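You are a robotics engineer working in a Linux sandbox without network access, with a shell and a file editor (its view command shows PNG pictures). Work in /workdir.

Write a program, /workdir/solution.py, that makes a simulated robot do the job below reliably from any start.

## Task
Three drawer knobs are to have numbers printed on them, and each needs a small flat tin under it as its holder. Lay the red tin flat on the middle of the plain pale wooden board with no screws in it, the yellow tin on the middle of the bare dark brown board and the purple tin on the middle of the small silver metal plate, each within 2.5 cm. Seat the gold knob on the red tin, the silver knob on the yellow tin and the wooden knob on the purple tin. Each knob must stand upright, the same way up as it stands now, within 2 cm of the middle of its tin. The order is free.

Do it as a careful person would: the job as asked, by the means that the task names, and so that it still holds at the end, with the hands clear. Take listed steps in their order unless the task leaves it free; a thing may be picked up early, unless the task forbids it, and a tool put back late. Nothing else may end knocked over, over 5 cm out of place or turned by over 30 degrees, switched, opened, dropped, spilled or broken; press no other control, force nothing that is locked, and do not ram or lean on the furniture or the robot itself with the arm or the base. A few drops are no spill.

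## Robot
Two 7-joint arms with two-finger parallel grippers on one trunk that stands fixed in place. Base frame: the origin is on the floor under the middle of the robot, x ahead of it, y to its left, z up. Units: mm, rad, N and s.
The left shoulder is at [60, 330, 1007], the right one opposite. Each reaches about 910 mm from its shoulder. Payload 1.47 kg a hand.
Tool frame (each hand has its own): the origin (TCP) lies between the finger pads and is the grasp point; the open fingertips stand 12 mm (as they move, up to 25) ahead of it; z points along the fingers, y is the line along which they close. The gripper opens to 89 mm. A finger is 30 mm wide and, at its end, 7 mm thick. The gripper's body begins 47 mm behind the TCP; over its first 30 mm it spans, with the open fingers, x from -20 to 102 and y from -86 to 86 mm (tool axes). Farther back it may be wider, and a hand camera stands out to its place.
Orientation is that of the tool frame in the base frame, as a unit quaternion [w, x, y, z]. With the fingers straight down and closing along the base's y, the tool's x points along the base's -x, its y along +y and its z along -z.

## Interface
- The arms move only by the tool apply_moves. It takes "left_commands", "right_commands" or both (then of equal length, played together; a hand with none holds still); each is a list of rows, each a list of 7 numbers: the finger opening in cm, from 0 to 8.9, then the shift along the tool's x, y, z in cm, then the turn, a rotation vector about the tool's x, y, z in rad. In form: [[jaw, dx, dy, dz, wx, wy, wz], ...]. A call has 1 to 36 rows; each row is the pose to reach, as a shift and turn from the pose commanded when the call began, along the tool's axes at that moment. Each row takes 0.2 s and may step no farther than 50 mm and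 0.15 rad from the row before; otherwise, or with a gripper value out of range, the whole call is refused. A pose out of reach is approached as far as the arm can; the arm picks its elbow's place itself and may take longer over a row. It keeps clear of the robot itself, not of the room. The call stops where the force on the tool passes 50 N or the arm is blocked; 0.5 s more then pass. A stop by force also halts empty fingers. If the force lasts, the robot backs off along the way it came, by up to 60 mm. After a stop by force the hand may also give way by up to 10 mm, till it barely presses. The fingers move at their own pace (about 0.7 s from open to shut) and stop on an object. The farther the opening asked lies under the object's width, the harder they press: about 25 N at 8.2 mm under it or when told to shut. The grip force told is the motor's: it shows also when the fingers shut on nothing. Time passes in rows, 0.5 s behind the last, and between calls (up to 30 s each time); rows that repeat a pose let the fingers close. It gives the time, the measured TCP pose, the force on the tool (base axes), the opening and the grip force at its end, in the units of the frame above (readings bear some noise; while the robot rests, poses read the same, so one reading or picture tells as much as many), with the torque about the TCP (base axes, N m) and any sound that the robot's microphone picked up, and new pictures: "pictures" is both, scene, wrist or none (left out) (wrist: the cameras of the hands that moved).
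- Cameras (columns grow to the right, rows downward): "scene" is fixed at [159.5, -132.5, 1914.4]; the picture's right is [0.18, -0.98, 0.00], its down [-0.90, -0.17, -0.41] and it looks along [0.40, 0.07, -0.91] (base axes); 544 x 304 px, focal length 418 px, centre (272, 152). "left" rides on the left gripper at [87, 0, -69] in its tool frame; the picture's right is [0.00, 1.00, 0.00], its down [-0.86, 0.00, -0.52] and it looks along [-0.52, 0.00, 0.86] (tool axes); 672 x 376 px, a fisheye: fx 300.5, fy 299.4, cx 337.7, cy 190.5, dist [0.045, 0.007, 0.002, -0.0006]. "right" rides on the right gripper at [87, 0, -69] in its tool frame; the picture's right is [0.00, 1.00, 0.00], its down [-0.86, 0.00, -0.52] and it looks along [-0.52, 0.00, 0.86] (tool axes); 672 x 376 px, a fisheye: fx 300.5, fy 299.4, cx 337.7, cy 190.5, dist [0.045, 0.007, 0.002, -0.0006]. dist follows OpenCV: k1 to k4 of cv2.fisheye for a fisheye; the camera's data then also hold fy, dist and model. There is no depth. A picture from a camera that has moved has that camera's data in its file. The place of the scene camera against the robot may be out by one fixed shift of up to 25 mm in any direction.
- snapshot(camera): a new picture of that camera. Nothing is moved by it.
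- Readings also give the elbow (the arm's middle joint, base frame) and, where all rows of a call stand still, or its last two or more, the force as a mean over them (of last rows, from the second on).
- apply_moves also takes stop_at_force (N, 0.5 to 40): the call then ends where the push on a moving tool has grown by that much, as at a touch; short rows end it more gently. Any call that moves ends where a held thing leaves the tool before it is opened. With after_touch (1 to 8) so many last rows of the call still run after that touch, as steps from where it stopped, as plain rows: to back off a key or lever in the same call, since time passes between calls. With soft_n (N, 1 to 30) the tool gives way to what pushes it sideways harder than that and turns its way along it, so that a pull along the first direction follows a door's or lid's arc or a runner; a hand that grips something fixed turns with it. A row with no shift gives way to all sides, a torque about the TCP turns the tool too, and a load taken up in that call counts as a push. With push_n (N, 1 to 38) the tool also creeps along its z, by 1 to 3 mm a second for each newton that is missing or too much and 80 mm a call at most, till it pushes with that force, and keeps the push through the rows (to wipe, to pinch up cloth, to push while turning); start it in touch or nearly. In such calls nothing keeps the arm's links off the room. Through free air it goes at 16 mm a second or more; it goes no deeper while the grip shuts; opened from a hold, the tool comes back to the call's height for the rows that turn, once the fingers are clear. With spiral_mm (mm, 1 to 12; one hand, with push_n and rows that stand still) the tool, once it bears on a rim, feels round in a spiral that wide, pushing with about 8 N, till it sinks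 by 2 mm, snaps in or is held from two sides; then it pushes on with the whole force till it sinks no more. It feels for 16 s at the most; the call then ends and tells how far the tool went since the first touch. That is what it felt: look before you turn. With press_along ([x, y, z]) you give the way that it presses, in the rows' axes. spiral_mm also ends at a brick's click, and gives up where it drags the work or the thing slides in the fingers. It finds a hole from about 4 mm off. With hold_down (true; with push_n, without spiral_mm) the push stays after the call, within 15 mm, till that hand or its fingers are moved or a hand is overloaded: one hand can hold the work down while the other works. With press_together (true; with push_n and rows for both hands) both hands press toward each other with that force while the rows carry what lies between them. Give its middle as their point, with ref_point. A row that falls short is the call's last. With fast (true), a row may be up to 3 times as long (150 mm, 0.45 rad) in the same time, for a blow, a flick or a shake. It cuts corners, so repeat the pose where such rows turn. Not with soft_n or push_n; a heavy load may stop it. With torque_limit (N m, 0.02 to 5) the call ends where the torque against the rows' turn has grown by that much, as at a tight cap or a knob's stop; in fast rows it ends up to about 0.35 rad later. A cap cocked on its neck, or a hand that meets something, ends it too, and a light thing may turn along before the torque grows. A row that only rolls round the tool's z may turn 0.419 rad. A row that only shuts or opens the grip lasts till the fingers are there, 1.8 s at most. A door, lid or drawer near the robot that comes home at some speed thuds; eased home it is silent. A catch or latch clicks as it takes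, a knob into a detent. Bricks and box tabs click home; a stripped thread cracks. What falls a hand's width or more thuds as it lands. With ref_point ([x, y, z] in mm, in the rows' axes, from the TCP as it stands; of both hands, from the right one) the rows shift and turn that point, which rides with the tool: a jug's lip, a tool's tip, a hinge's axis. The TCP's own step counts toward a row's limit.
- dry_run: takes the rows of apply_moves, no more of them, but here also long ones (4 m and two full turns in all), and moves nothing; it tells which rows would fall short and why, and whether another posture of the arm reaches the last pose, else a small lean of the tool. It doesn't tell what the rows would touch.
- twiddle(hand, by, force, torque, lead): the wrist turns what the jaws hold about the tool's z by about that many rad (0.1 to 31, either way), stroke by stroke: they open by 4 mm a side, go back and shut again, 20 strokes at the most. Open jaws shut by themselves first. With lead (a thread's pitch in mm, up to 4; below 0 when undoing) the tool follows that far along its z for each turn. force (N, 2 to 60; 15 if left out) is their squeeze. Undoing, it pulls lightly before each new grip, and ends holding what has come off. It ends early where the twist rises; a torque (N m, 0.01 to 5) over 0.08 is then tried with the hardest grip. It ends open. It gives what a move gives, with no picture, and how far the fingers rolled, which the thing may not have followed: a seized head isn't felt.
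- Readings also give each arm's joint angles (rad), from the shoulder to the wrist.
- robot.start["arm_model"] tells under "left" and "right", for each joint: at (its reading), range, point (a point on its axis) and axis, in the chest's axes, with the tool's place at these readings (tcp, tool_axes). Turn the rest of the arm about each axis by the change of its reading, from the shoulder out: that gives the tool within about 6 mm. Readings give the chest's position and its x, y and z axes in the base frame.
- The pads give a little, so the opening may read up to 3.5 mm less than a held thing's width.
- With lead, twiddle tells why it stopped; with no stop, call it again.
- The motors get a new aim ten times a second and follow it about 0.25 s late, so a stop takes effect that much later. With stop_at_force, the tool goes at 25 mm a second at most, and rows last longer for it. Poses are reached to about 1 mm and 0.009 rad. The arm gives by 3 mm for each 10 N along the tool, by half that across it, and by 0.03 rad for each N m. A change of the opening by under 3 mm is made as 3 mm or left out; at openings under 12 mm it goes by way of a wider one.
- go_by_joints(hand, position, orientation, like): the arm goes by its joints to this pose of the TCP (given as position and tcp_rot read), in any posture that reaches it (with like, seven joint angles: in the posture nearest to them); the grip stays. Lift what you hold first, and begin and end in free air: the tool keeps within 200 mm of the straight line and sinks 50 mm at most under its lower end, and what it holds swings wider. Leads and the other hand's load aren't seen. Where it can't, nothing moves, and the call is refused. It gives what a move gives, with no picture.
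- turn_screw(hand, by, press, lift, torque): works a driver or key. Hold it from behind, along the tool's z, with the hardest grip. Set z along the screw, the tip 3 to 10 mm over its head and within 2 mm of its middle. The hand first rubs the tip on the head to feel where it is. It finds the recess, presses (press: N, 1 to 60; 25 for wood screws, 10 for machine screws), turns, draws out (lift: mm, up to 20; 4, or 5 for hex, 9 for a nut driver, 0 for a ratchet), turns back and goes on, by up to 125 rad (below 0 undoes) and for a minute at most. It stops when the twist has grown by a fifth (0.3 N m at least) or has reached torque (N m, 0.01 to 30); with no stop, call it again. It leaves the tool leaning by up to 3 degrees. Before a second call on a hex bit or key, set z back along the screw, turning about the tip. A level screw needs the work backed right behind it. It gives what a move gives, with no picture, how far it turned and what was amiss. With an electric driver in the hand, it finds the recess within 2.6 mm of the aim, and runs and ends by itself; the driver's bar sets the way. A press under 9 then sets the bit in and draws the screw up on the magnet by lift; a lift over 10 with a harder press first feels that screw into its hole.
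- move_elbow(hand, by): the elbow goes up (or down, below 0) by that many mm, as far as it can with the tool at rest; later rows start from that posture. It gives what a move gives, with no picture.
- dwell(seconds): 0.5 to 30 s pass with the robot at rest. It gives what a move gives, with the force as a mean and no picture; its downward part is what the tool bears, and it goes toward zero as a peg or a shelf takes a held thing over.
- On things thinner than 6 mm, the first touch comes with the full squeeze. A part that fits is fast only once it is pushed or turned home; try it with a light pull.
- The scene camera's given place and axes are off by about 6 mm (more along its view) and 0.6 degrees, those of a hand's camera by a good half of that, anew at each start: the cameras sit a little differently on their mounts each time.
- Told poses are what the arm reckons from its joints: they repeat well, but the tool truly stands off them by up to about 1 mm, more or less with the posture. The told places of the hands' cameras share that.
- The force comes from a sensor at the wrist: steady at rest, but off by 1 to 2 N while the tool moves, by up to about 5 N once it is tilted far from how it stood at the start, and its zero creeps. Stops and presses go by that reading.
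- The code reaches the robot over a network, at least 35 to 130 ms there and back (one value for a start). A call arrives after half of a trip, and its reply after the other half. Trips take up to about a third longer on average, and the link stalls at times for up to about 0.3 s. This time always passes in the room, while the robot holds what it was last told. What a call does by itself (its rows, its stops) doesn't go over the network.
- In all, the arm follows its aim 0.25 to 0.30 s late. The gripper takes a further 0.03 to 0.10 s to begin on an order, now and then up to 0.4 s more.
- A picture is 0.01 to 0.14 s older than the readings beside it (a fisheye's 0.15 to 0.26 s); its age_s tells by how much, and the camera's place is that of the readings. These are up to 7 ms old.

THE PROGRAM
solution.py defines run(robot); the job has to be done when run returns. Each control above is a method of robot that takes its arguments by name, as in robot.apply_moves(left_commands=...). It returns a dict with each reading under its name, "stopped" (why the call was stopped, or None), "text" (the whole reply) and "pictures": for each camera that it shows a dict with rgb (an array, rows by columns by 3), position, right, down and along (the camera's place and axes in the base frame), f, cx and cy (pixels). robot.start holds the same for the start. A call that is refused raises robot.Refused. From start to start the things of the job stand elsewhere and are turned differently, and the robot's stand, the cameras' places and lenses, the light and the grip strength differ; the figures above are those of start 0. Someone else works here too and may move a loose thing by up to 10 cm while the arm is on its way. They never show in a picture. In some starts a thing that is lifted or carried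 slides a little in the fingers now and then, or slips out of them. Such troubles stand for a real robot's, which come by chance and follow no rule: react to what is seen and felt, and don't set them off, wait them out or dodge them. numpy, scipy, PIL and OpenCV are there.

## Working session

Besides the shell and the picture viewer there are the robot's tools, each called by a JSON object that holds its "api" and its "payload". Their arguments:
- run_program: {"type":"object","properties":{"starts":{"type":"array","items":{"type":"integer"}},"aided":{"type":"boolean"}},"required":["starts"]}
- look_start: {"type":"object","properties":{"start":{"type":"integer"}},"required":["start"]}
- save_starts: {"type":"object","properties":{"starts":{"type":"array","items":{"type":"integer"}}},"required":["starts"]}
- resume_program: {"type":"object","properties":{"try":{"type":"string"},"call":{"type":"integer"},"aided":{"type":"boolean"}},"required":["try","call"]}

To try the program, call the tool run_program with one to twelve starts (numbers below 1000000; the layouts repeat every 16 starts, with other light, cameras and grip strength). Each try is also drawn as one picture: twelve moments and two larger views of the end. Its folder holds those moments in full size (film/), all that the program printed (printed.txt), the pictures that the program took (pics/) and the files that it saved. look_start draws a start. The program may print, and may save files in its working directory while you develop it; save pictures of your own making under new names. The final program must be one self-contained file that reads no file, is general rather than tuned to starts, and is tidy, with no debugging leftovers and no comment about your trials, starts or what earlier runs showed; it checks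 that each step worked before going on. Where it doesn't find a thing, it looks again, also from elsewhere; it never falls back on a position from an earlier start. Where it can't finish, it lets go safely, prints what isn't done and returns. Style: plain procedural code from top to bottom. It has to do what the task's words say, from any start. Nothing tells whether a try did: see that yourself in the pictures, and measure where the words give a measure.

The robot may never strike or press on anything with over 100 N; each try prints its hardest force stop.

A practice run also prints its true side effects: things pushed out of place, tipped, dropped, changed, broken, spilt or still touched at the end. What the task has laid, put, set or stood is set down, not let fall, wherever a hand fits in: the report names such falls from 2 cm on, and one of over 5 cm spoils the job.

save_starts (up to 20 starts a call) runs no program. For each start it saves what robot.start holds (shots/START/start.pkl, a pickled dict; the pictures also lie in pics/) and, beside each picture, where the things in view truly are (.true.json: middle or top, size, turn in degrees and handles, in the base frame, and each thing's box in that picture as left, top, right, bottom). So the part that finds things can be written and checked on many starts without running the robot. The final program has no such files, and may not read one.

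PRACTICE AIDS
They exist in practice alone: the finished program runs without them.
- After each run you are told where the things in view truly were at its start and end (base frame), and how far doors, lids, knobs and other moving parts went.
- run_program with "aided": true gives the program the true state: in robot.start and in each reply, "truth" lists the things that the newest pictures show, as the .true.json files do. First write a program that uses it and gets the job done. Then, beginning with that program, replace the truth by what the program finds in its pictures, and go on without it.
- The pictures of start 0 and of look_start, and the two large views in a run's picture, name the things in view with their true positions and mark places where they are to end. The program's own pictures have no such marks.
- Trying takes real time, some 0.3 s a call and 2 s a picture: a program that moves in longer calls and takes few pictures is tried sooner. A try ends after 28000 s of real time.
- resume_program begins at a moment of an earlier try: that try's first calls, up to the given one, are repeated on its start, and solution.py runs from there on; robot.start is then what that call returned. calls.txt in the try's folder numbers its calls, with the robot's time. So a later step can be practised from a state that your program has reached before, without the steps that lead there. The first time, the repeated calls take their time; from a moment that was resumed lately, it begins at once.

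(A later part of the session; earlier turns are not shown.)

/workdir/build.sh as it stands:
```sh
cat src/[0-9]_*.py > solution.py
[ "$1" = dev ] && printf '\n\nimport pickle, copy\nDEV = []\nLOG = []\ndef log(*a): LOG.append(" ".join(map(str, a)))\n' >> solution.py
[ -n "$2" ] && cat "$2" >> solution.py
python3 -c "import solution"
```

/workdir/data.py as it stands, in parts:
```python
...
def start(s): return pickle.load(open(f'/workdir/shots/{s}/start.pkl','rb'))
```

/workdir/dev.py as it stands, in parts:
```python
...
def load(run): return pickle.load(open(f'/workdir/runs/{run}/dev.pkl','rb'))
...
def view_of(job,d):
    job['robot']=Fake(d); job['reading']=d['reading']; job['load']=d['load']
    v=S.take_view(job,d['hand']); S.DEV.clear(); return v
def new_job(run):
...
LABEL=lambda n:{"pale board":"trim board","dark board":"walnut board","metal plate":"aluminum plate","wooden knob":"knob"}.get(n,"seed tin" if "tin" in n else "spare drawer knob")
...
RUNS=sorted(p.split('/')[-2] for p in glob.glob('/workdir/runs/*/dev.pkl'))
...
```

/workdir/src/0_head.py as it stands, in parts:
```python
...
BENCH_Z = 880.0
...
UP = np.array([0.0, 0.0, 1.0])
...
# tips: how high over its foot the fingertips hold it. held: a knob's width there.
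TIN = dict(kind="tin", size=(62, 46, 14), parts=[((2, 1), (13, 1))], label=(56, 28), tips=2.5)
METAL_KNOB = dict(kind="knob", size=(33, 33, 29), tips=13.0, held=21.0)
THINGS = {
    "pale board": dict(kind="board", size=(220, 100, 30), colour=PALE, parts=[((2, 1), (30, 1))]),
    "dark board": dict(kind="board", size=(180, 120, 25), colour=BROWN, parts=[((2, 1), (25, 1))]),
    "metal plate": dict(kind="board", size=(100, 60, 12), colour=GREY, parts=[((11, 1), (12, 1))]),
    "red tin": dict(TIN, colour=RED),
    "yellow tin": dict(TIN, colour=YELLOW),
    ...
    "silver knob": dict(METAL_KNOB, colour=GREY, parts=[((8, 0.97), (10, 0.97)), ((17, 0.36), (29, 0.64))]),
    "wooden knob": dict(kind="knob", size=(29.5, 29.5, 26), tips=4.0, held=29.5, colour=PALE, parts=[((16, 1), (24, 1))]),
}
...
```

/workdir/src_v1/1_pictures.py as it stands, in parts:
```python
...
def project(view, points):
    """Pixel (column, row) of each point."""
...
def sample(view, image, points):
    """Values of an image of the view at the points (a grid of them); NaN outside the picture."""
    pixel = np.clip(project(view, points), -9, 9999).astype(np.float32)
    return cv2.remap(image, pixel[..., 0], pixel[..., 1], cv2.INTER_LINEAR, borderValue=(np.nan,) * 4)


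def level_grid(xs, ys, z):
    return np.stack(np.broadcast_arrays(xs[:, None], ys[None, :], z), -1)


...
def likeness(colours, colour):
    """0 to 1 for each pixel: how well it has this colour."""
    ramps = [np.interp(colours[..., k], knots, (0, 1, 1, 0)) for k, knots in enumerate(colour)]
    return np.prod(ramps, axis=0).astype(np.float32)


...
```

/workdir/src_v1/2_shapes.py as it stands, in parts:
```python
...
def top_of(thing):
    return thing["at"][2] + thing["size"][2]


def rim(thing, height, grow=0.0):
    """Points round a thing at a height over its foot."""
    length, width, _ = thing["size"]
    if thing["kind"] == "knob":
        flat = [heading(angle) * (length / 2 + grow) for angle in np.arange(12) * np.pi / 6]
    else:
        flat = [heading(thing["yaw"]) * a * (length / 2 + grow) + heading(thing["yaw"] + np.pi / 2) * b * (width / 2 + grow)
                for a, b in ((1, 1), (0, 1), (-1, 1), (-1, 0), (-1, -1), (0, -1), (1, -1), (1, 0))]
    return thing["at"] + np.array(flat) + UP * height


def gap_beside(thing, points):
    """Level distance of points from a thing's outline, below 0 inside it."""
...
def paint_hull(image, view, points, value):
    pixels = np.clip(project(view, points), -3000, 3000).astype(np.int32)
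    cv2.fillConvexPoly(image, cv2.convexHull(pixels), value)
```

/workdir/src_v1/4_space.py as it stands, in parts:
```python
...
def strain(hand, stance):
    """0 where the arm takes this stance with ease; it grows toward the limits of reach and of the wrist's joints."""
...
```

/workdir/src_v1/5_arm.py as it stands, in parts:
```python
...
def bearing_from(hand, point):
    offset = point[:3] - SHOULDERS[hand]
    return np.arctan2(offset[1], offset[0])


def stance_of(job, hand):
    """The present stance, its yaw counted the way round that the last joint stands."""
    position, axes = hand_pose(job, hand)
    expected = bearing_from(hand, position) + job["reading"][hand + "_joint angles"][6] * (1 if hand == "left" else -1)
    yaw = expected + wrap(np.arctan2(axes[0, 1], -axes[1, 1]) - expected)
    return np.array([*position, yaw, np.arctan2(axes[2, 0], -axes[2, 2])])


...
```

{"api": "run_program", "payload": {"starts": [49,54], "aided": true}}

```text
start 49: the program ran to its end; ended at 284 s after 128 calls; force stops 0; side effects: my spare drawer knob tipped; picture: runs/010_start49/film.png
truly, at the start (base frame, mm): seed tin middle [535.0, -63.0, 887.0], turned -98.0 degrees; trim board middle [652.0, 46.0, 895.0], turned 89.0 degrees; spare drawer knob middle [543.0, -185.0, 894.0], turned 131.0 degrees; seed tin middle [533.0, -445.0, 887.0], turned 36.0 degrees; walnut board middle [655.0, -299.0, 892.0], turned -87.0 degrees; spare drawer knob middle [509.0, -287.0, 894.0], turned -54.0 degrees; seed tin middle [600.0, 216.0, 887.0], turned -24.0 degrees; aluminum plate middle [583.0, 352.0, 886.0], turned 171.0 degrees; knob middle [507.0, 67.0, 893.0], turned -161.0 degrees; cordless drill chuck middle [768.0, -246.0,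 1107.0], turned to 0.0 degrees (shut 0.0, open 360.0)
truly, at the end (base frame, mm): seed tin middle [535.0, -63.0, 887.0], turned -98.0 degrees; trim board middle [652.0, 46.0, 895.0], turned 89.0 degrees; spare drawer knob middle [566.0, -162.0, 894.0], turned -33.0 degrees; seed tin middle [533.0, -445.0, 887.0], turned 36.0 degrees; walnut board middle [655.0, -299.0, 892.0], turned -87.0 degrees; spare drawer knob middle [509.0, -287.0, 894.0], turned -54.0 degrees; seed tin middle [600.0, 216.0, 887.0], turned -24.0 degrees; aluminum plate middle [583.0, 352.0, 886.0], turned 171.0 degrees; knob middle [519.0, 455.0, 893.0], turned 64.0 degrees
truly, parts that move: cordless drill chuck turns from 0 (shut) to 360 (open) degrees: 0 at the start, 0 to 0 on the way, 0 at the end; lawn mower safety bail turns from 0 (shut) to 28 (open) degrees: -0 at the start, -0 to -0 on the way, -0 at the end; cordless drill direction switch turns from -28 (shut) to 28 (open) degrees: -28 at the start, -28 to -28 on the way, -28 at the end; deck screw slides from 0 (shut) to 27 (open) mm: 0 at the start, 0 to 0 on the way, 0 at the end; cordless drill trigger slides from 0 (shut) to 8 (open) mm: -0 at the start, -0 to -0 on the way, -0 at the end

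start 54: the program ran to its end; ended at 387 s after 166 calls; force stops 0; side effects: my seed tin tipped; my spare drawer knob tipped; picture: runs/010_start54/film.png
truly, at the start (base frame, mm): seed tin middle [510.0, 30.0, 887.0], turned 0.0 degrees; trim board middle [643.0, -10.0, 895.0], turned 0.0 degrees; spare drawer knob middle [529.0, -116.0, 894.0], turned 58.0 degrees; seed tin middle [512.0, -293.0, 887.0], turned 87.0 degrees; walnut board middle [633.0, -421.0, 892.0], turned 22.0 degrees; spare drawer knob middle [646.0, -167.0, 894.0], turned 1.0 degrees; seed tin middle [691.0, 430.0, 887.0], turned -80.0 degrees; aluminum plate middle [730.0, 284.0, 886.0], turned 143.0 degrees; knob middle [613.0, 97.0, 893.0], turned 164.0 degrees; cordless drill chuck middle [768.0, -196.0, 1107.0], turned to 0.0 degrees (shut 0.0, open 360.0)
truly, at the end (base frame, mm): seed tin middle [510.0, 30.0, 887.0], turned 0.0 degrees; trim board middle [643.0, -10.0, 895.0], turned 0.0 degrees; spare drawer knob middle [542.0, -206.0, 897.0], turned -176.0 degrees; seed tin middle [512.0, -293.0, 887.0], turned 87.0 degrees; walnut board middle [633.0, -421.0, 892.0], turned 22.0 degrees; spare drawer knob middle [646.0, -167.0, 894.0], turned 1.0 degrees; seed tin middle [614.0, 352.0, 887.0], turned 4.0 degrees; aluminum plate middle [730.0, 284.0, 886.0], turned 143.0 degrees; knob middle [616.0, 189.0, 893.0], turned -160.0 degrees
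truly, parts that move: cordless drill chuck turns from 0 (shut) to 360 (open) degrees: 0 at the start, 0 to 0 on the way, 0 at the end; cordless drill trigger slides from 0 (shut) to 8 (open) mm: -0 at the start, -0 to -0 on the way, -0 at the end; cordless drill direction switch turns from -28 (shut) to 28 (open) degrees: -28 at the start, -28 to -28 on the way, -28 at the end; deck screw slides from 0 (shut) to 27 (open) mm: 0 at the start, 0 to 0 on the way, 0 at the end; lawn mower safety bail turns from 0 (shut) to 28 (open) degrees: -0 at the start, -0 to -0 on the way, -0 at the end
```

```bash
cd /workdir && for s in 49 54; do sed "s/'name': //; s/, 'box.*//" runs/010_start$s/log.txt | cut -c1-210; echo; done; cat > crops.py <<'E'
from dev import *
rows=[]
for run in sys.argv[1:]:
    D=[d for d in load(run) if d['tag'][0]=='around']; c=[]
    for d in D:
        u,v=S.project(d['view'],d['things'][d['tag'][1]]['at']+[0,0,14]).astype(int)
        im=cv2.copyMakeBorder(d['view']['rgb'],80,80,80,80,0)[v+80-55:v+80+55,u+80-55:u+80+55]
        c.append(cv2.resize(im,(150,150),interpolation=cv2.INTER_CUBIC))
    c+=[c[0]*0]*(-len(c)%9); rows+=[np.hstack(c[i:i+9]) for i in range(0,len(c),9)]
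cv2.imwrite('v/t.png',np.vstack(rows)[:,:,::-1])
E
python3 crops.py 010_start49 010_start54
```

```text
survey: unseen [] q [0.66, 0.67, 0.82, 0.61, 0.62, 0.56, 0.72, 0.68, 0.49]
gold knob 116 right [ 568. -150.  880.] -100
   set [-100.    8.] [-0.1 -0.  -0.2] [0.4, -0.2, 0.3]
True True
  turned (True, True, True, False) 21.6 21.6 [-0.27 -0.19 -1.55  0.   -0.01] [0.698, 0.881, -0.117, 1.084, -0.565, 1.88, 2.368]
  truth {'spare drawer knob', 'centre': [562.0, -171.0, 897.0], 'size': [33.0, 33.0, 29.0], 'yaw': -3.0, 'tilt': 90, 'foot_top_z': [875.0, 918.0]}
  turned (True, True, True, False) 34.0 34.0 [ 0.53  0.11 -1.35 -0.   -0.  ] [0.649, 0.885, -0.028, 1.07, -0.618, 1.906, 2.396]
  truth {'spare drawer knob', 'centre': [566.0, -162.0, 894.0], 'size': [33.0, 33.0, 29.0], 'yaw': -33.0, 'tilt': 180, 'foot_top_z': [880.0, 909.0]}
silver knob 558 right [ 613. -469.  880.] -104
pick failed
wooden knob 173 left [557. 450. 880.] 134
   set [134.   8.] [ 0.4 -0.4 -0.1] [0.4, -0.1, 0.5]
True True
  turned (True, True, True, False) 29.6 29.6 [ 0.45  0.14 -2.54  0.   -0.  ] [0.337, 0.808, -0.428, 1.286, -0.387, 1.761, 2.318]
  truth {'knob', 'centre': [519.0, 455.0, 893.0], 'size': [29.0, 30.0, 26.0], 'yaw': 64.0, 'tilt': 69, 'foot_top_z': [873.0, 913.0]}
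  turned (False, False, False, False) 0.0 0.0 [-61.75  50.04  92.06  -2.06  -0.53] [2.623, -0.117, -3.023, 1.778, -3.07, -0.82, 2.974]
  truth {'knob', 'centre': [519.0, 455.0, 893.0], 'size': [29.0, 30.0, 26.0], 'yaw': 64.0, 'tilt': 69, 'foot_top_z': [873.0, 913.0]}
purple tin 14 left [561. 210. 880.] -103
pick failed
done: {'red tin': False, 'yellow tin': False, 'purple tin': False, 'gold knob': False, 'silver knob': False, 'wooden knob': False}

survey: unseen [] q [0.7, 0.67, 0.8, 0.48, 0.56, 0.64, 0.68, 0.74, 0.66]
gold knob 57 right [ 575. -200.  880.] 104
   set [104.   8.] [ 0.5 -0.   0.3] [-0.5, 0.6, 0.5]
True True
  turned (True, True, False, False) 21.1 0.0 [ 0.2   0.66 30.65  0.   -0.16] [-0.475, 0.431, 0.492, 1.752, 0.599, 1.286, -2.077]
  truth {'spare drawer knob', 'centre': [542.0, -206.0, 897.0], 'size': [33.0, 33.0, 29.0], 'yaw': -176.0, 'tilt': 90, 'foot_top_z': [875.0, 918.0]}
  turned (False, False, False, False) 0.0 0.0 [-57.3   46.86  45.95  -1.54  -0.64] [-2.641, -0.312, 3.033, 1.649, 3.074, -0.867, -2.985]
  truth {'spare drawer knob', 'centre': [542.0, -206.0, 897.0], 'size': [33.0, 33.0, 29.0], 'yaw': -176.0, 'tilt': 90, 'foot_top_z': [875.0, 918.0]}
silver knob 48 right [ 655. -200.  880.] -78
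pick failed
wooden knob 24 left [615. 200. 880.] -103
   set [-103.    8.] [ 0.3 -0.2  0.1] [0.1, -0.4, 0.4]
True True
  turned (True, True, True, False) 29.6 29.6 [ 0.9   0.19 -1.84  0.    0.  ] [0.033, 0.635, -0.19, 1.529, 0.977, 1.539, -2.272]
  truth {'knob', 'centre': [622.0, 172.0, 893.0], 'size': [29.0, 30.0, 26.0], 'yaw': 142.0, 'tilt': 69, 'foot_top_z': [872.0, 914.0]}
  turned (True, True, True, False) 29.1 29.1 [-0.3   0.09 -1.94  0.    0.  ] [-0.3, 0.632, 0.258, 1.56, 0.768, 1.391, -2.183]
  truth {'knob', 'centre': [616.0, 189.0, 893.0], 'size': [29.0, 30.0, 26.0], 'yaw': -160.0, 'tilt': 180, 'foot_top_z': [880.0, 906.0]}
purple tin 813 left [615. 360. 880.] 93
   set [93. 22.] [0.3 0.1 0.3] [-0.8, -0.6, 0.1]
True True
  turned (True, True, True, False) 46.1 46.1 [ 0.55 -0.5  15.54 -0.    0.  ] [-0.208, 0.696, 0.723, 1.545, -1.199, 1.772, 2.363]
  truth {'seed tin', 'centre': [615.0, 369.0, 911.0], 'size': [46.0, 62.0, 14.0], 'yaw': 3.0, 'tilt': 90, 'foot_top_z': [880.0, 942.0]}
  turned (True, True, True, False) 46.1 46.1 [ 0.45 -0.8  -2.06  0.    0.  ] [0.063, 0.623, 0.33, 1.569, -1.021, 1.595, 2.33]
  truth {'seed tin', 'centre': [614.0, 352.0, 887.0], 'size': [46.0, 62.0, 14.0], 'yaw': 4.0, 'tilt': 180, 'foot_top_z': [880.0, 894.0]}
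done: {'red tin': False, 'yellow tin': False, 'purple tin': False, 'gold knob': False, 'silver knob': False, 'wooden knob': False}
```

View /workdir/v/t.png

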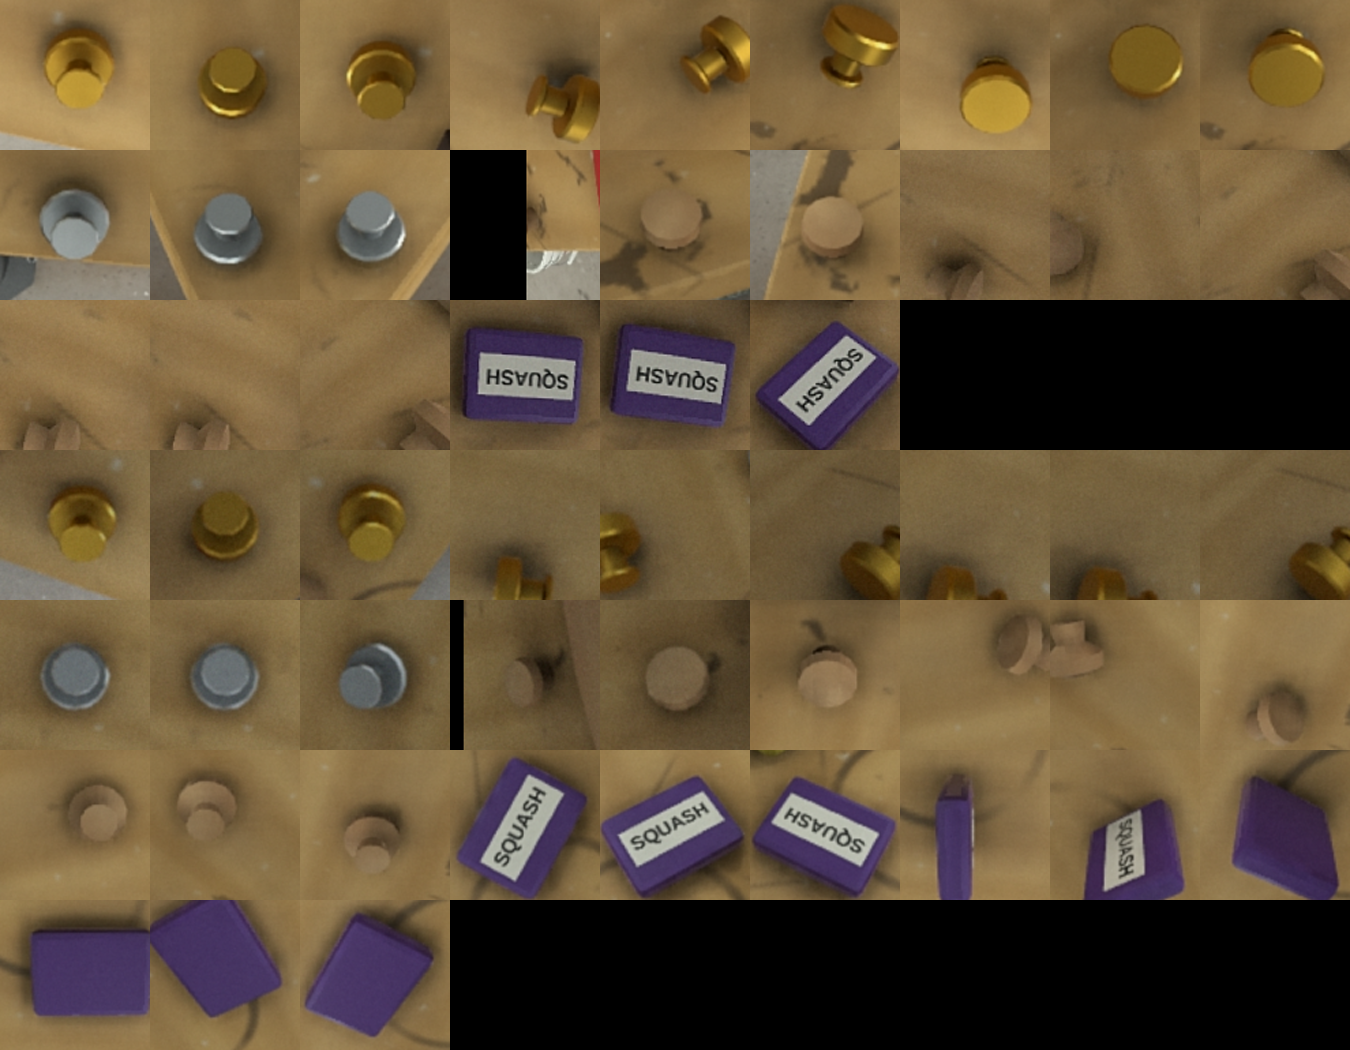

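```bash
cd /workdir; python3 - <<'E'
from dev import *
np.set_printoptions(precision=1,suppress=True,linewidth=200)
for run in ('010_start49','010_start54'):
    for d in load(run)[7:30]:
        job=dict(reading=d['reading']); h=d['hand']; st=S.stance_of(job,h)
        print(d['tag'][0][:4],d['tag'][1][:4],h[0],st[:3].astype(int),np.degrees([st[3]-S.bearing_from(h,st),st[4]]).astype(int),np.array(d['reading'][h+'_joint angles']),int(S.strain(h,st)),(d['reading']['stopped'] or '')[:40])
E
python3 -c "
import pickle
s=pickle.load(open('/workdir/shots/0/start.pkl','rb'))
for j in s['arm_model']['left']['joints'] if 'joints' in s['arm_model']['left'] else s['arm_model']['left']: print(j)
"
```

```text
arou gold r [ 553 -179 1002] [ 0 -8] [ 0.1  0.3  0.2  1.6 -0.1  1.4  0. ] 0 
arou gold r [ 521 -260  972] [68 45] [-0.  -0.  -0.1  2.2  0.9  1.1 -2. ] 0 
arou gold r [ 533 -168 1004] [87 -8] [ 0.3  0.1  0.1  1.8 -0.2  1.2 -1.4] 0 
pick gold r [ 527 -188  989] [0 8] [ 0.2 -0.1  0.1  2.1  0.   1.  -0. ] 0 
arou gold r [ 581 -144 1004] [ 0 -8] [ 0.3  0.4  0.1  1.4 -0.   1.5  0. ] 0 
arou gold r [508 -98 972] [-67  45] [ 0.5  0.1  0.3  2.1 -0.9  1.1  2. ] 0 
arou gold r [ 573 -165 1003] [-88  -7] [0.1 0.2 0.1 1.7 0.1 1.3 1.5] 0 
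arou gold r [ 581 -144 1003] [ 0 -8] [ 0.2  0.4  0.2  1.4 -0.1  1.5  0. ] 0 
arou gold r [ 508 -100  973] [-67  44] [ 0.4  0.1  0.4  2.1 -0.9  1.1  2. ] 0 
arou gold r [ 573 -164 1004] [-88  -7] [0.1 0.2 0.2 1.7 0.1 1.3 1.5] 0 
arou silv r [ 505 -286 1005] [0 0] [-0.1 -0.1  0.2  2.   0.   1.2 -0. ] 0 
arou silv r [ 468 -369  957] [70 54] [ 0.3 -0.2 -0.8  2.4  0.9  1.2 -2.2] 0 
arou silv r [ 454 -212  958] [-71  54] [-1.4 -0.8  1.9  1.9  2.9 -0.9 -1.4] 0 
arou wood r [ 485 -264  985] [-11  14] [-2.8 -0.2  3.   1.8  3.1 -1.  -2.9] 0 
arou wood r [416  95 957] [-68  55] [-1.6 -0.9  2.7  1.2  2.4 -1.2 -1.3] 0 
arou wood r [522 -22 958] [68 55] [-2.6 -0.9  2.6  1.3 -1.8 -1.5  1. ] 0 
pick wood l [492  72 979] [0 8] [ 0.5  0.   0.   2.  -0.   1.   0. ] 0 
arou wood l [ 556  449 1004] [0 0] [ 0.6  0.2 -0.9  1.8  0.2  1.2 -0.1] 0 
arou wood l [531 363 957] [69 54] [ 0.7  0.1 -0.3  2.2 -1.1  1.2  2.2] 0 
arou wood l [495 515 958] [-69  54] [ 1.6 -0.8 -2.1  1.7 -2.8 -1.   1.4] 0 
arou wood l [ 448  487 1004] [-7 20] [ 2.5 -0.  -3.   1.9 -3.1 -0.9  2.9] 0 
arou wood l [ 449  486 1004] [-6 20] [ 2.5 -0.  -3.   1.9 -3.1 -0.9  2.9] 0 
arou wood l [494 514 957] [-69  54] [ 1.8 -0.6 -2.6  1.7 -2.4 -1.1  1.1] 0 
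arou gold r [ 540 -106 1004] [ 0 -7] [ 0.2  0.3  0.3  1.5 -0.1  1.5  0.1] 0 
arou gold r [461 -70 972] [-68  44] [ 0.3 -0.   0.6  2.2 -0.9  1.1  2. ] 0 
arou gold r [ 533 -128 1004] [-87  -8] [-0.   0.1  0.4  1.8  0.1  1.2  1.5] 0 
pick gold r [ 515 -119  989] [0 7] [-0.  -0.   0.5  2.  -0.   1.   0. ] 0 
arou gold r [ 574 -200 1005] [0 0] [-0.2  0.2  0.5  1.7 -0.1  1.3  0.1] 0 
arou gold r [ 551 -287  958] [68 55] [-0.4  0.1  0.1  2.2  1.1  1.2 -2.2] 0 
arou gold r [ 511 -135  957] [-68  55] [-1.6 -0.9  2.   1.6  3.  -1.  -1.6] 0 
arou gold r [ 524 -160  961] [-5 16] [-2.7 -0.3  3.   1.6  3.1 -0.9 -3. ] 0 
arou gold r [ 522 -159  961] [-5 17] [-2.6 -0.3  3.   1.6  3.1 -0.9 -3. ] 0 
arou gold r [ 512 -135  958] [-68  55] [-1.8 -0.7  2.5  1.6  2.5 -1.1 -1.2] 0 
arou silv r [ 585 -178  988] [-3 31] [-2.7 -0.3  3.   1.6  3.1 -0.7 -3. ] 0 
arou silv r [ 585 -177  988] [-3 31] [-2.7 -0.3  3.   1.6  3.1 -0.7 -3. ] 0 
arou silv r [ 558 -182  997] [-78   7] [-2.8 -0.8  3.   0.8  3.1 -1.5 -1.7] 0 
arou wood r [ 546 -128  994] [-26  10] [-2.7 -0.6  3.1  1.1  3.1 -1.3 -2.6] 0 
arou wood r [533  82 963] [-60  47] [-2.1 -1.2  2.8  0.4  2.7 -1.4 -1.8] 0 
arou wood l [ 616   82 1004] [-58  -7] [ 0.7  0.6 -0.4  1.1  0.1  1.5 -1.1] 0 
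pick wood l [604 101 980] [0 7] [ 0.9  0.3 -0.6  1.7  0.2  1.1 -0.1] 0 
arou wood l [ 595  204 1003] [ 0 10] [ 0.5  0.1 -0.2  1.9  0.   1.  -0. ] 0 
arou wood l [ 604  188 1003] [-118   -7] [ 0.3  0.3 -0.   1.6 -0.1  1.2 -2. ] 0 
arou wood l [ 610  215 1003] [118  -8] [ 0.4  0.3 -0.3  1.6  0.2  1.2  1.9] 0 
arou wood l [ 596  204 1003] [ 0 10] [ 0.   0.1  0.2  1.8 -0.   1.   0. ] 0 
arou wood l [ 604  188 1004] [-118   -7] [-0.   0.3  0.4  1.6 -0.2  1.2 -1.9] 0 
arou wood l [ 610  214 1003] [118  -7] [0.1 0.2 0.1 1.6 0.1 1.2 2. ] 0 
at
range
point
axis
slides
tcp
tool_axes
```

```bash
cd /workdir
cat > src/3b_pose.py <<'E'


def silhouette(thing, view, centre, axes, shape):
    """Where a picture would show the thing's colour, were its middle at the centre and its own axes these."""
    mask, height = np.zeros(shape, np.uint8), thing["size"][2]
    for piece in thing["solid"]:
        paint_hull(mask, view, centre + piece @ axes.T, 1)
    if "label" in thing and (view["position"] - centre) @ axes[:, 2] > height / 2:
        paint_hull(mask, view, centre + thing["solid"][0][-8:] * LABEL @ axes.T, 0)
    return mask


def solid_of(thing):
    """A thing's convex pieces, as points about its middle."""
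    outline = rim(dict(thing, at=np.zeros(3), yaw=0.0), 0)
    return [np.vstack([outline * share + UP * (level - thing["size"][2] / 2) for level, share in piece]) for piece in thing["pieces"]]


def fit_pose(job, name, views):
    """The middle and axes of a thing however it lies, and how well they explain the pictures (0 to 1)."""
    thing = job["things"][name]
    sights = [(view, own_colour(job, name, view)) for view in views]
    steps = np.arange(-90, 91, 3.0)
    grids = np.array([level_grid(thing["at"][0] + steps, thing["at"][1] + steps, BENCH_Z + z) for z in range(8, 70, 6)])
    support = np.array([ndimage.gaussian_filter(np.prod([np.nan_to_num(sample(*sight, grid), nan=0.3) for sight in sights], axis=0),
                                                thing["size"][0] / 12) for grid in grids])
    middle = grids[np.unravel_index(support.argmax(), support.shape)]
    windows = []
    for view, likenesses in sights:
        reach = int(view["f"] * (0.6 * thing["size"][0] + 15) / np.linalg.norm(middle - view["position"]))
        left, top = np.clip(project(view, middle).astype(int) - reach, 0, np.array(likenesses.shape[::-1]) - 2)
        windows.append((dict(view, cx=view["cx"] - left, cy=view["cy"] - top),
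                        np.nan_to_num(likenesses[top:top + 2 * reach, left:left + 2 * reach] - 0.4)))

    def score(centre, axes):
        return sum(signed[silhouette(thing, view, centre, axes, signed.shape) > 0].sum() for view, signed in windows)

    def climb(centre, axes, strides):
        best = score(centre, axes)
        for stride in strides:
            for nudge in np.vstack([np.eye(6), -np.eye(6)]) * stride:
                moved = centre + nudge[:3], cv2.Rodrigues(nudge[3:] * 0.06)[0] @ axes
                value = score(*moved)
                if value > best:
                    best, (centre, axes) = value, moved
        return best, centre, axes

    postures = [(0, 0), (180, 0), (90, 0), (45, 0)] + [(90, 90), (45, 90), (135, 0), (135, 90)] * ("label" in thing)
    seeds = [Rotation.from_euler("ZYZ", (yaw, tilt, spin), degrees=True).as_matrix()
             for tilt, spin in postures for yaw in range(0, 360 if tilt % 180 else 180, 45)]
    fits = sorted((climb(middle, axes, (5, 4, 3)) for axes in seeds), key=lambda fit: -fit[0])
    best, centre, axes = max((climb(*fit[1:], (3, 2, 2, 2, 1, 1, 1, 0.5, 0.5)) for fit in fits[:6]), key=lambda fit: fit[0])
    area = sum(silhouette(thing, view, centre, axes, signed.shape).sum() for view, signed in windows)
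    return centre, axes, best / max(0.6 * area, 1)


def own_colour(job, name, view):
    """The likeness of each pixel to a thing's colour; NaN on the other things that share it."""
    likenesses = likeness(view["colours"], job["things"][name]["colour"])
    for key in ALIKE.get(name, []):
        other = job["things"][key]
        if other["at"] is not None:
            paint_hull(likenesses, view, np.vstack([rim(other, 0, 2), rim(other, other["size"][2], 2)]), np.nan)
    return likenesses
E
python3 - <<'E'
p='src/0_head.py'; s=open(p).read()
s=s.replace('label=(56, 28), tips=2.5)','label=(56, 28), tips=2.5, pieces=[((0, 0.98), (14, 0.98))])')
s=s.replace('tips=13.0, held=21.0)','tips=13.0, held=21.0,\n                  pieces=[((0, 0.97), (10, 1)), ((10, 0.4), (26, 0.4)), ((26, 0.64), (29, 0.64))])')
s=s.replace('parts=[((16, 1), (24, 1))]),','parts=[((16, 1), (24, 1))],\n                        pieces=[((0, 0.54), (16, 0.54)), ((15, 0.9), (18, 1), (23, 1), (26, 0.5))]),')
s=s.replace('KINDS = ','LABEL = np.array([0.82, 0.48, 1.0])\nALIKE = {"wooden knob": ["pale board"], "silver knob": ["metal plate"], "gold knob": ["yellow tin"], "yellow tin": ["gold knob"]}\nKINDS = ')
open(p,'w').write(s)
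E
sed -i 's/\[0-9\]_/[0-9]*_/' build.sh; mv src/3_find.py src/3a_find.py; sh build.sh dev; cat > test_pose.py <<'E'
from dev import *
import time
np.set_printoptions(precision=1,suppress=True,linewidth=200)
rows=[]; show=[int(a) for a in sys.argv[1:] if len(a)<4]; k=-1
for run in [r for r in RUNS if any(r.startswith(a) for a in sys.argv[1:] if '_' in a)]:
    D=load(run); job=new_job(run); [view_of(job,d) for d in D[:7]]
    A=[d for d in D if d['tag'][0]=='around']
    for i in range(0,len(A)-2,3):
        G=A[i:i+3]; n=G[0]['tag'][1]; V=[view_of(job,d) for d in G]; k+=1
        job['things']={m:dict(S.THINGS[m],at=t['at'],yaw=t['yaw']) for m,t in G[0]['things'].items()}; th=job['things'][n]; th['solid']=S.solid_of(th)
        t0=time.time(); c,ax,q=S.fit_pose(job,n,V); dt=time.time()-t0
        T=[t for d in G for t in d['truth'] or [] if t['name']==LABEL(n)]; t=min(T,key=lambda t:np.linalg.norm(t['centre']-c)) if T else dict(centre=c*0,tilt=-1)
        print(k,run,n,'err',c-t['centre'],'tilt %.0f true %s q %.2f  %.1fs'%(np.degrees(np.arccos(ax[2,2])),t['tilt'],q,dt))
        if k in show:
            r=[]
            for v in V:
                m=S.silhouette(th,v,c,ax,v['rgb'].shape[:2]); u,w=S.project(v,c).astype(int).clip(0,[671,375])
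                for im in (v['rgb'].copy(),cv2.cvtColor((np.nan_to_num(S.own_colour(job,n,v),nan=.4)*255).astype(np.uint8),cv2.COLOR_GRAY2RGB)):
                    im=cv2.resize(cv2.copyMakeBorder(im,60,60,60,60,0)[w+15:w+105,u+15:u+105],None,fx=2,fy=2); mm=cv2.resize(cv2.copyMakeBorder(m,60,60,60,60,0)[w+15:w+105,u+15:u+105],None,fx=2,fy=2,interpolation=0)
                    cv2.drawContours(im,cv2.findContours(mm,cv2.RETR_LIST,1)[0],-1,(255,0,0),1); r.append(im)
            rows.append(np.hstack(r))
if rows: cv2.imwrite('v/t.png',np.vstack(rows)[:,:,::-1])
E
python3 test_pose.py 010_ 1 3 4 5 13 14
```

```text
0 010_start49 gold knob err [-0.4 -0.4  1. ] tilt 1 true 0 q 0.95  0.5s
1 010_start49 gold knob err [-1.3 -0.1  0. ] tilt 88 true 90 q 0.87  0.5s
2 010_start49 gold knob err [-1.3  0.4  0.5] tilt 175 true 180 q 0.96  0.5s
3 010_start49 silver knob err [ -0.4  -0.2 -10. ] tilt 172 true 0 q 0.84  0.5s
4 010_start49 wooden knob err [-0.1 -0.1 -3. ] tilt 3 true 0 q 0.66  0.3s
5 010_start49 wooden knob err [-2.8 -1.2  0. ] tilt 67 true 69 q 0.23  0.4s
6 010_start49 wooden knob err [-1.3 -1.7 -2. ] tilt 74 true 69 q 0.30  0.4s
7 010_start49 purple tin err [-0.1 -2.2 -4. ] tilt 3 true 0 q 0.82  0.6s
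8 010_start54 gold knob err [-0.7 -0.4  1.5] tilt 4 true 0 q 0.92  0.5s
9 010_start54 gold knob err [-0.5 -1.5 -1. ] tilt 92 true 90 q 0.85  0.5s
10 010_start54 gold knob err [-1.  -2.5 -2. ] tilt 94 true 90 q 0.83  0.5s
11 010_start54 silver knob err [-2.6 -2.   3.5] tilt 5 true 0 q 0.87  0.5s
12 010_start54 wooden knob err [-1.  -1.2  0. ] tilt 10 true 0 q 0.63  0.4s
13 010_start54 wooden knob err [ 0. -2.  2.] tilt 76 true 69 q 0.12  0.4s
14 010_start54 wooden knob err [-3.  -3.   2.5] tilt 53 true 180 q 0.36  0.4s
15 010_start54 purple tin err [ 1.5 -0.5 -2. ] tilt 3 true 0 q 0.79  0.6s
16 010_start54 purple tin err [ 1.  -1.5  0. ] tilt 90 true 90 q 0.66  0.6s
17 010_start54 purple tin err [ 2.  -0.5 -2. ] tilt 170 true 180 q 0.86  0.5s
```

View /workdir/v/t.png

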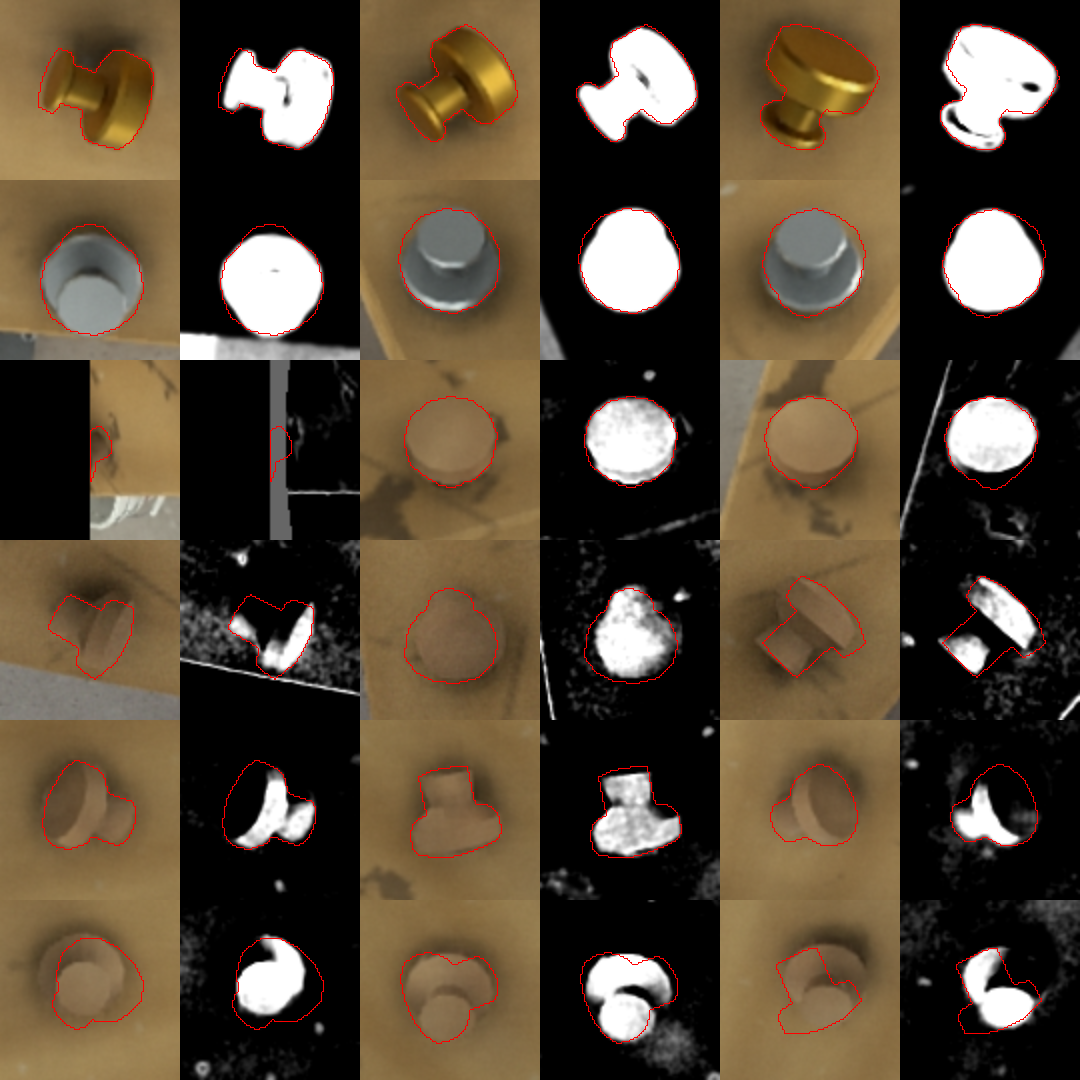

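```bash
cd /workdir && python3 - <<'E'
p='src/3b_pose.py'; s=open(p).read()
a=s.index("    def score(centre, axes):"); b=s.index("def own_colour")
s=s[:a]+'''    def climb(centre, axes, floor, strides):
        best = (-np.inf, centre, axes, floor)
        for nudge in np.vstack([np.zeros(5)] + [np.vstack([np.eye(5), -np.eye(5)]) * stride for stride in strides]):
            axes = cv2.Rodrigues(nudge[2:] * 0.06)[0] @ best[2]
            centre = np.array([*(best[1][:2] + nudge[:2]), floor - (np.vstack(thing["solid"]) @ axes[2]).min()])
            score = sum(signed[silhouette(thing, view, centre, axes, signed.shape) > 0].sum() for view, signed in windows)
            if score > best[0]:
                best = (score, centre, axes, floor)
        return best

    floors = [BENCH_Z] + [top_of(other) for other in others_than(job, name) if other["kind"] != "knob" and gap_beside(other, middle) < 5]
    postures = [(0, 0), (180, 0), (90, 0), (45, 0)] + [(90, 90), (45, 90), (135, 0), (135, 90)] * ("label" in thing)
    fits = [climb(middle, Rotation.from_euler("ZYZ", (yaw, tilt, spin), degrees=True).as_matrix(), floor, (5, 4, 3))
            for floor in floors for tilt, spin in postures for yaw in range(0, 360 if tilt % 180 else 180, 45)]
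    fits = [climb(*fit[1:], (3, 2, 2, 2, 1, 1, 1, 0.5, 0.5)) for fit in sorted(fits, key=lambda fit: -fit[0])[:8]]
    score, centre, axes, _ = max(fits, key=lambda fit: fit[0])
    area = sum(silhouette(thing, view, centre, axes, signed.shape).sum() for view, signed in windows)
    return centre, axes, score / max(0.6 * area, 1)


'''+s[b:]
s=s.replace('job["things"][name]["colour"])','job["things"][name]["colour"][:2])')
open(p,'w').write(s)
p='src/2_shapes.py'; s=open(p).read()
s=s.replace('''def rim(''','''def others_than(job, *names):
    return [thing for name, thing in job["things"].items() if name not in names and thing["at"] is not None]


def rim(''')
open(p,'w').write(s)
E
sh build.sh dev; python3 test_pose.py 010_ 4 5 12 13 14 | cut -c1-100
```

```text
0 010_start49 gold knob err [-0.4 -0.4  0.7] tilt 1 true 0 q 0.95  0.5s
1 010_start49 gold knob err [-1.3 -0.1 -0.2] tilt 86 true 90 q 0.87  0.5s
2 010_start49 gold knob err [-0.8  0.4  1.1] tilt 177 true 180 q 0.95  0.5s
3 010_start49 silver knob err [-1.4 -0.2  1.2] tilt 3 true 0 q 0.83  0.5s
4 010_start49 wooden knob err [-2.1 -0.1  0. ] tilt 0 true 0 q 0.69  0.4s
5 010_start49 wooden knob err [-0.8 -0.7 -0.4] tilt 65 true 69 q 0.59  0.4s
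6 010_start49 wooden knob err [-0.8 -1.2 -0.6] tilt 67 true 69 q 0.58  0.4s
7 010_start49 purple tin err [-0.1 -1.2  0.3] tilt 0 true 0 q 0.75  0.6s
8 010_start54 gold knob err [-1.2 -0.4  1.4] tilt 4 true 0 q 0.92  0.5s
9 010_start54 gold knob err [-0.5 -1.5 -0.9] tilt 89 true 90 q 0.85  0.5s
10 010_start54 gold knob err [-0.5 -2.  -1. ] tilt 94 true 90 q 0.82  0.5s
11 010_start54 silver knob err [-2.6 -2.   2.5] tilt 8 true 0 q 0.89  0.5s
12 010_start54 wooden knob err [-1.  -2.2  0.6] tilt 5 true 0 q 0.72  0.3s
13 010_start54 wooden knob err [82.5 79.   0. ] tilt 180 true 69 q 0.42  0.3s
14 010_start54 wooden knob err [-0.5  1.   1.8] tilt 158 true 180 q 0.71  0.3s
15 010_start54 purple tin err [ 1.  -0.5  0.2] tilt 0 true 0 q 0.75  0.5s
16 010_start54 purple tin err [ 0.5 -2.  -0.6] tilt 90 true 90 q 0.66  0.5s
17 010_start54 purple tin err [ 1.5 -0.5  0.2] tilt 180 true 180 q 0.82  0.5s
```

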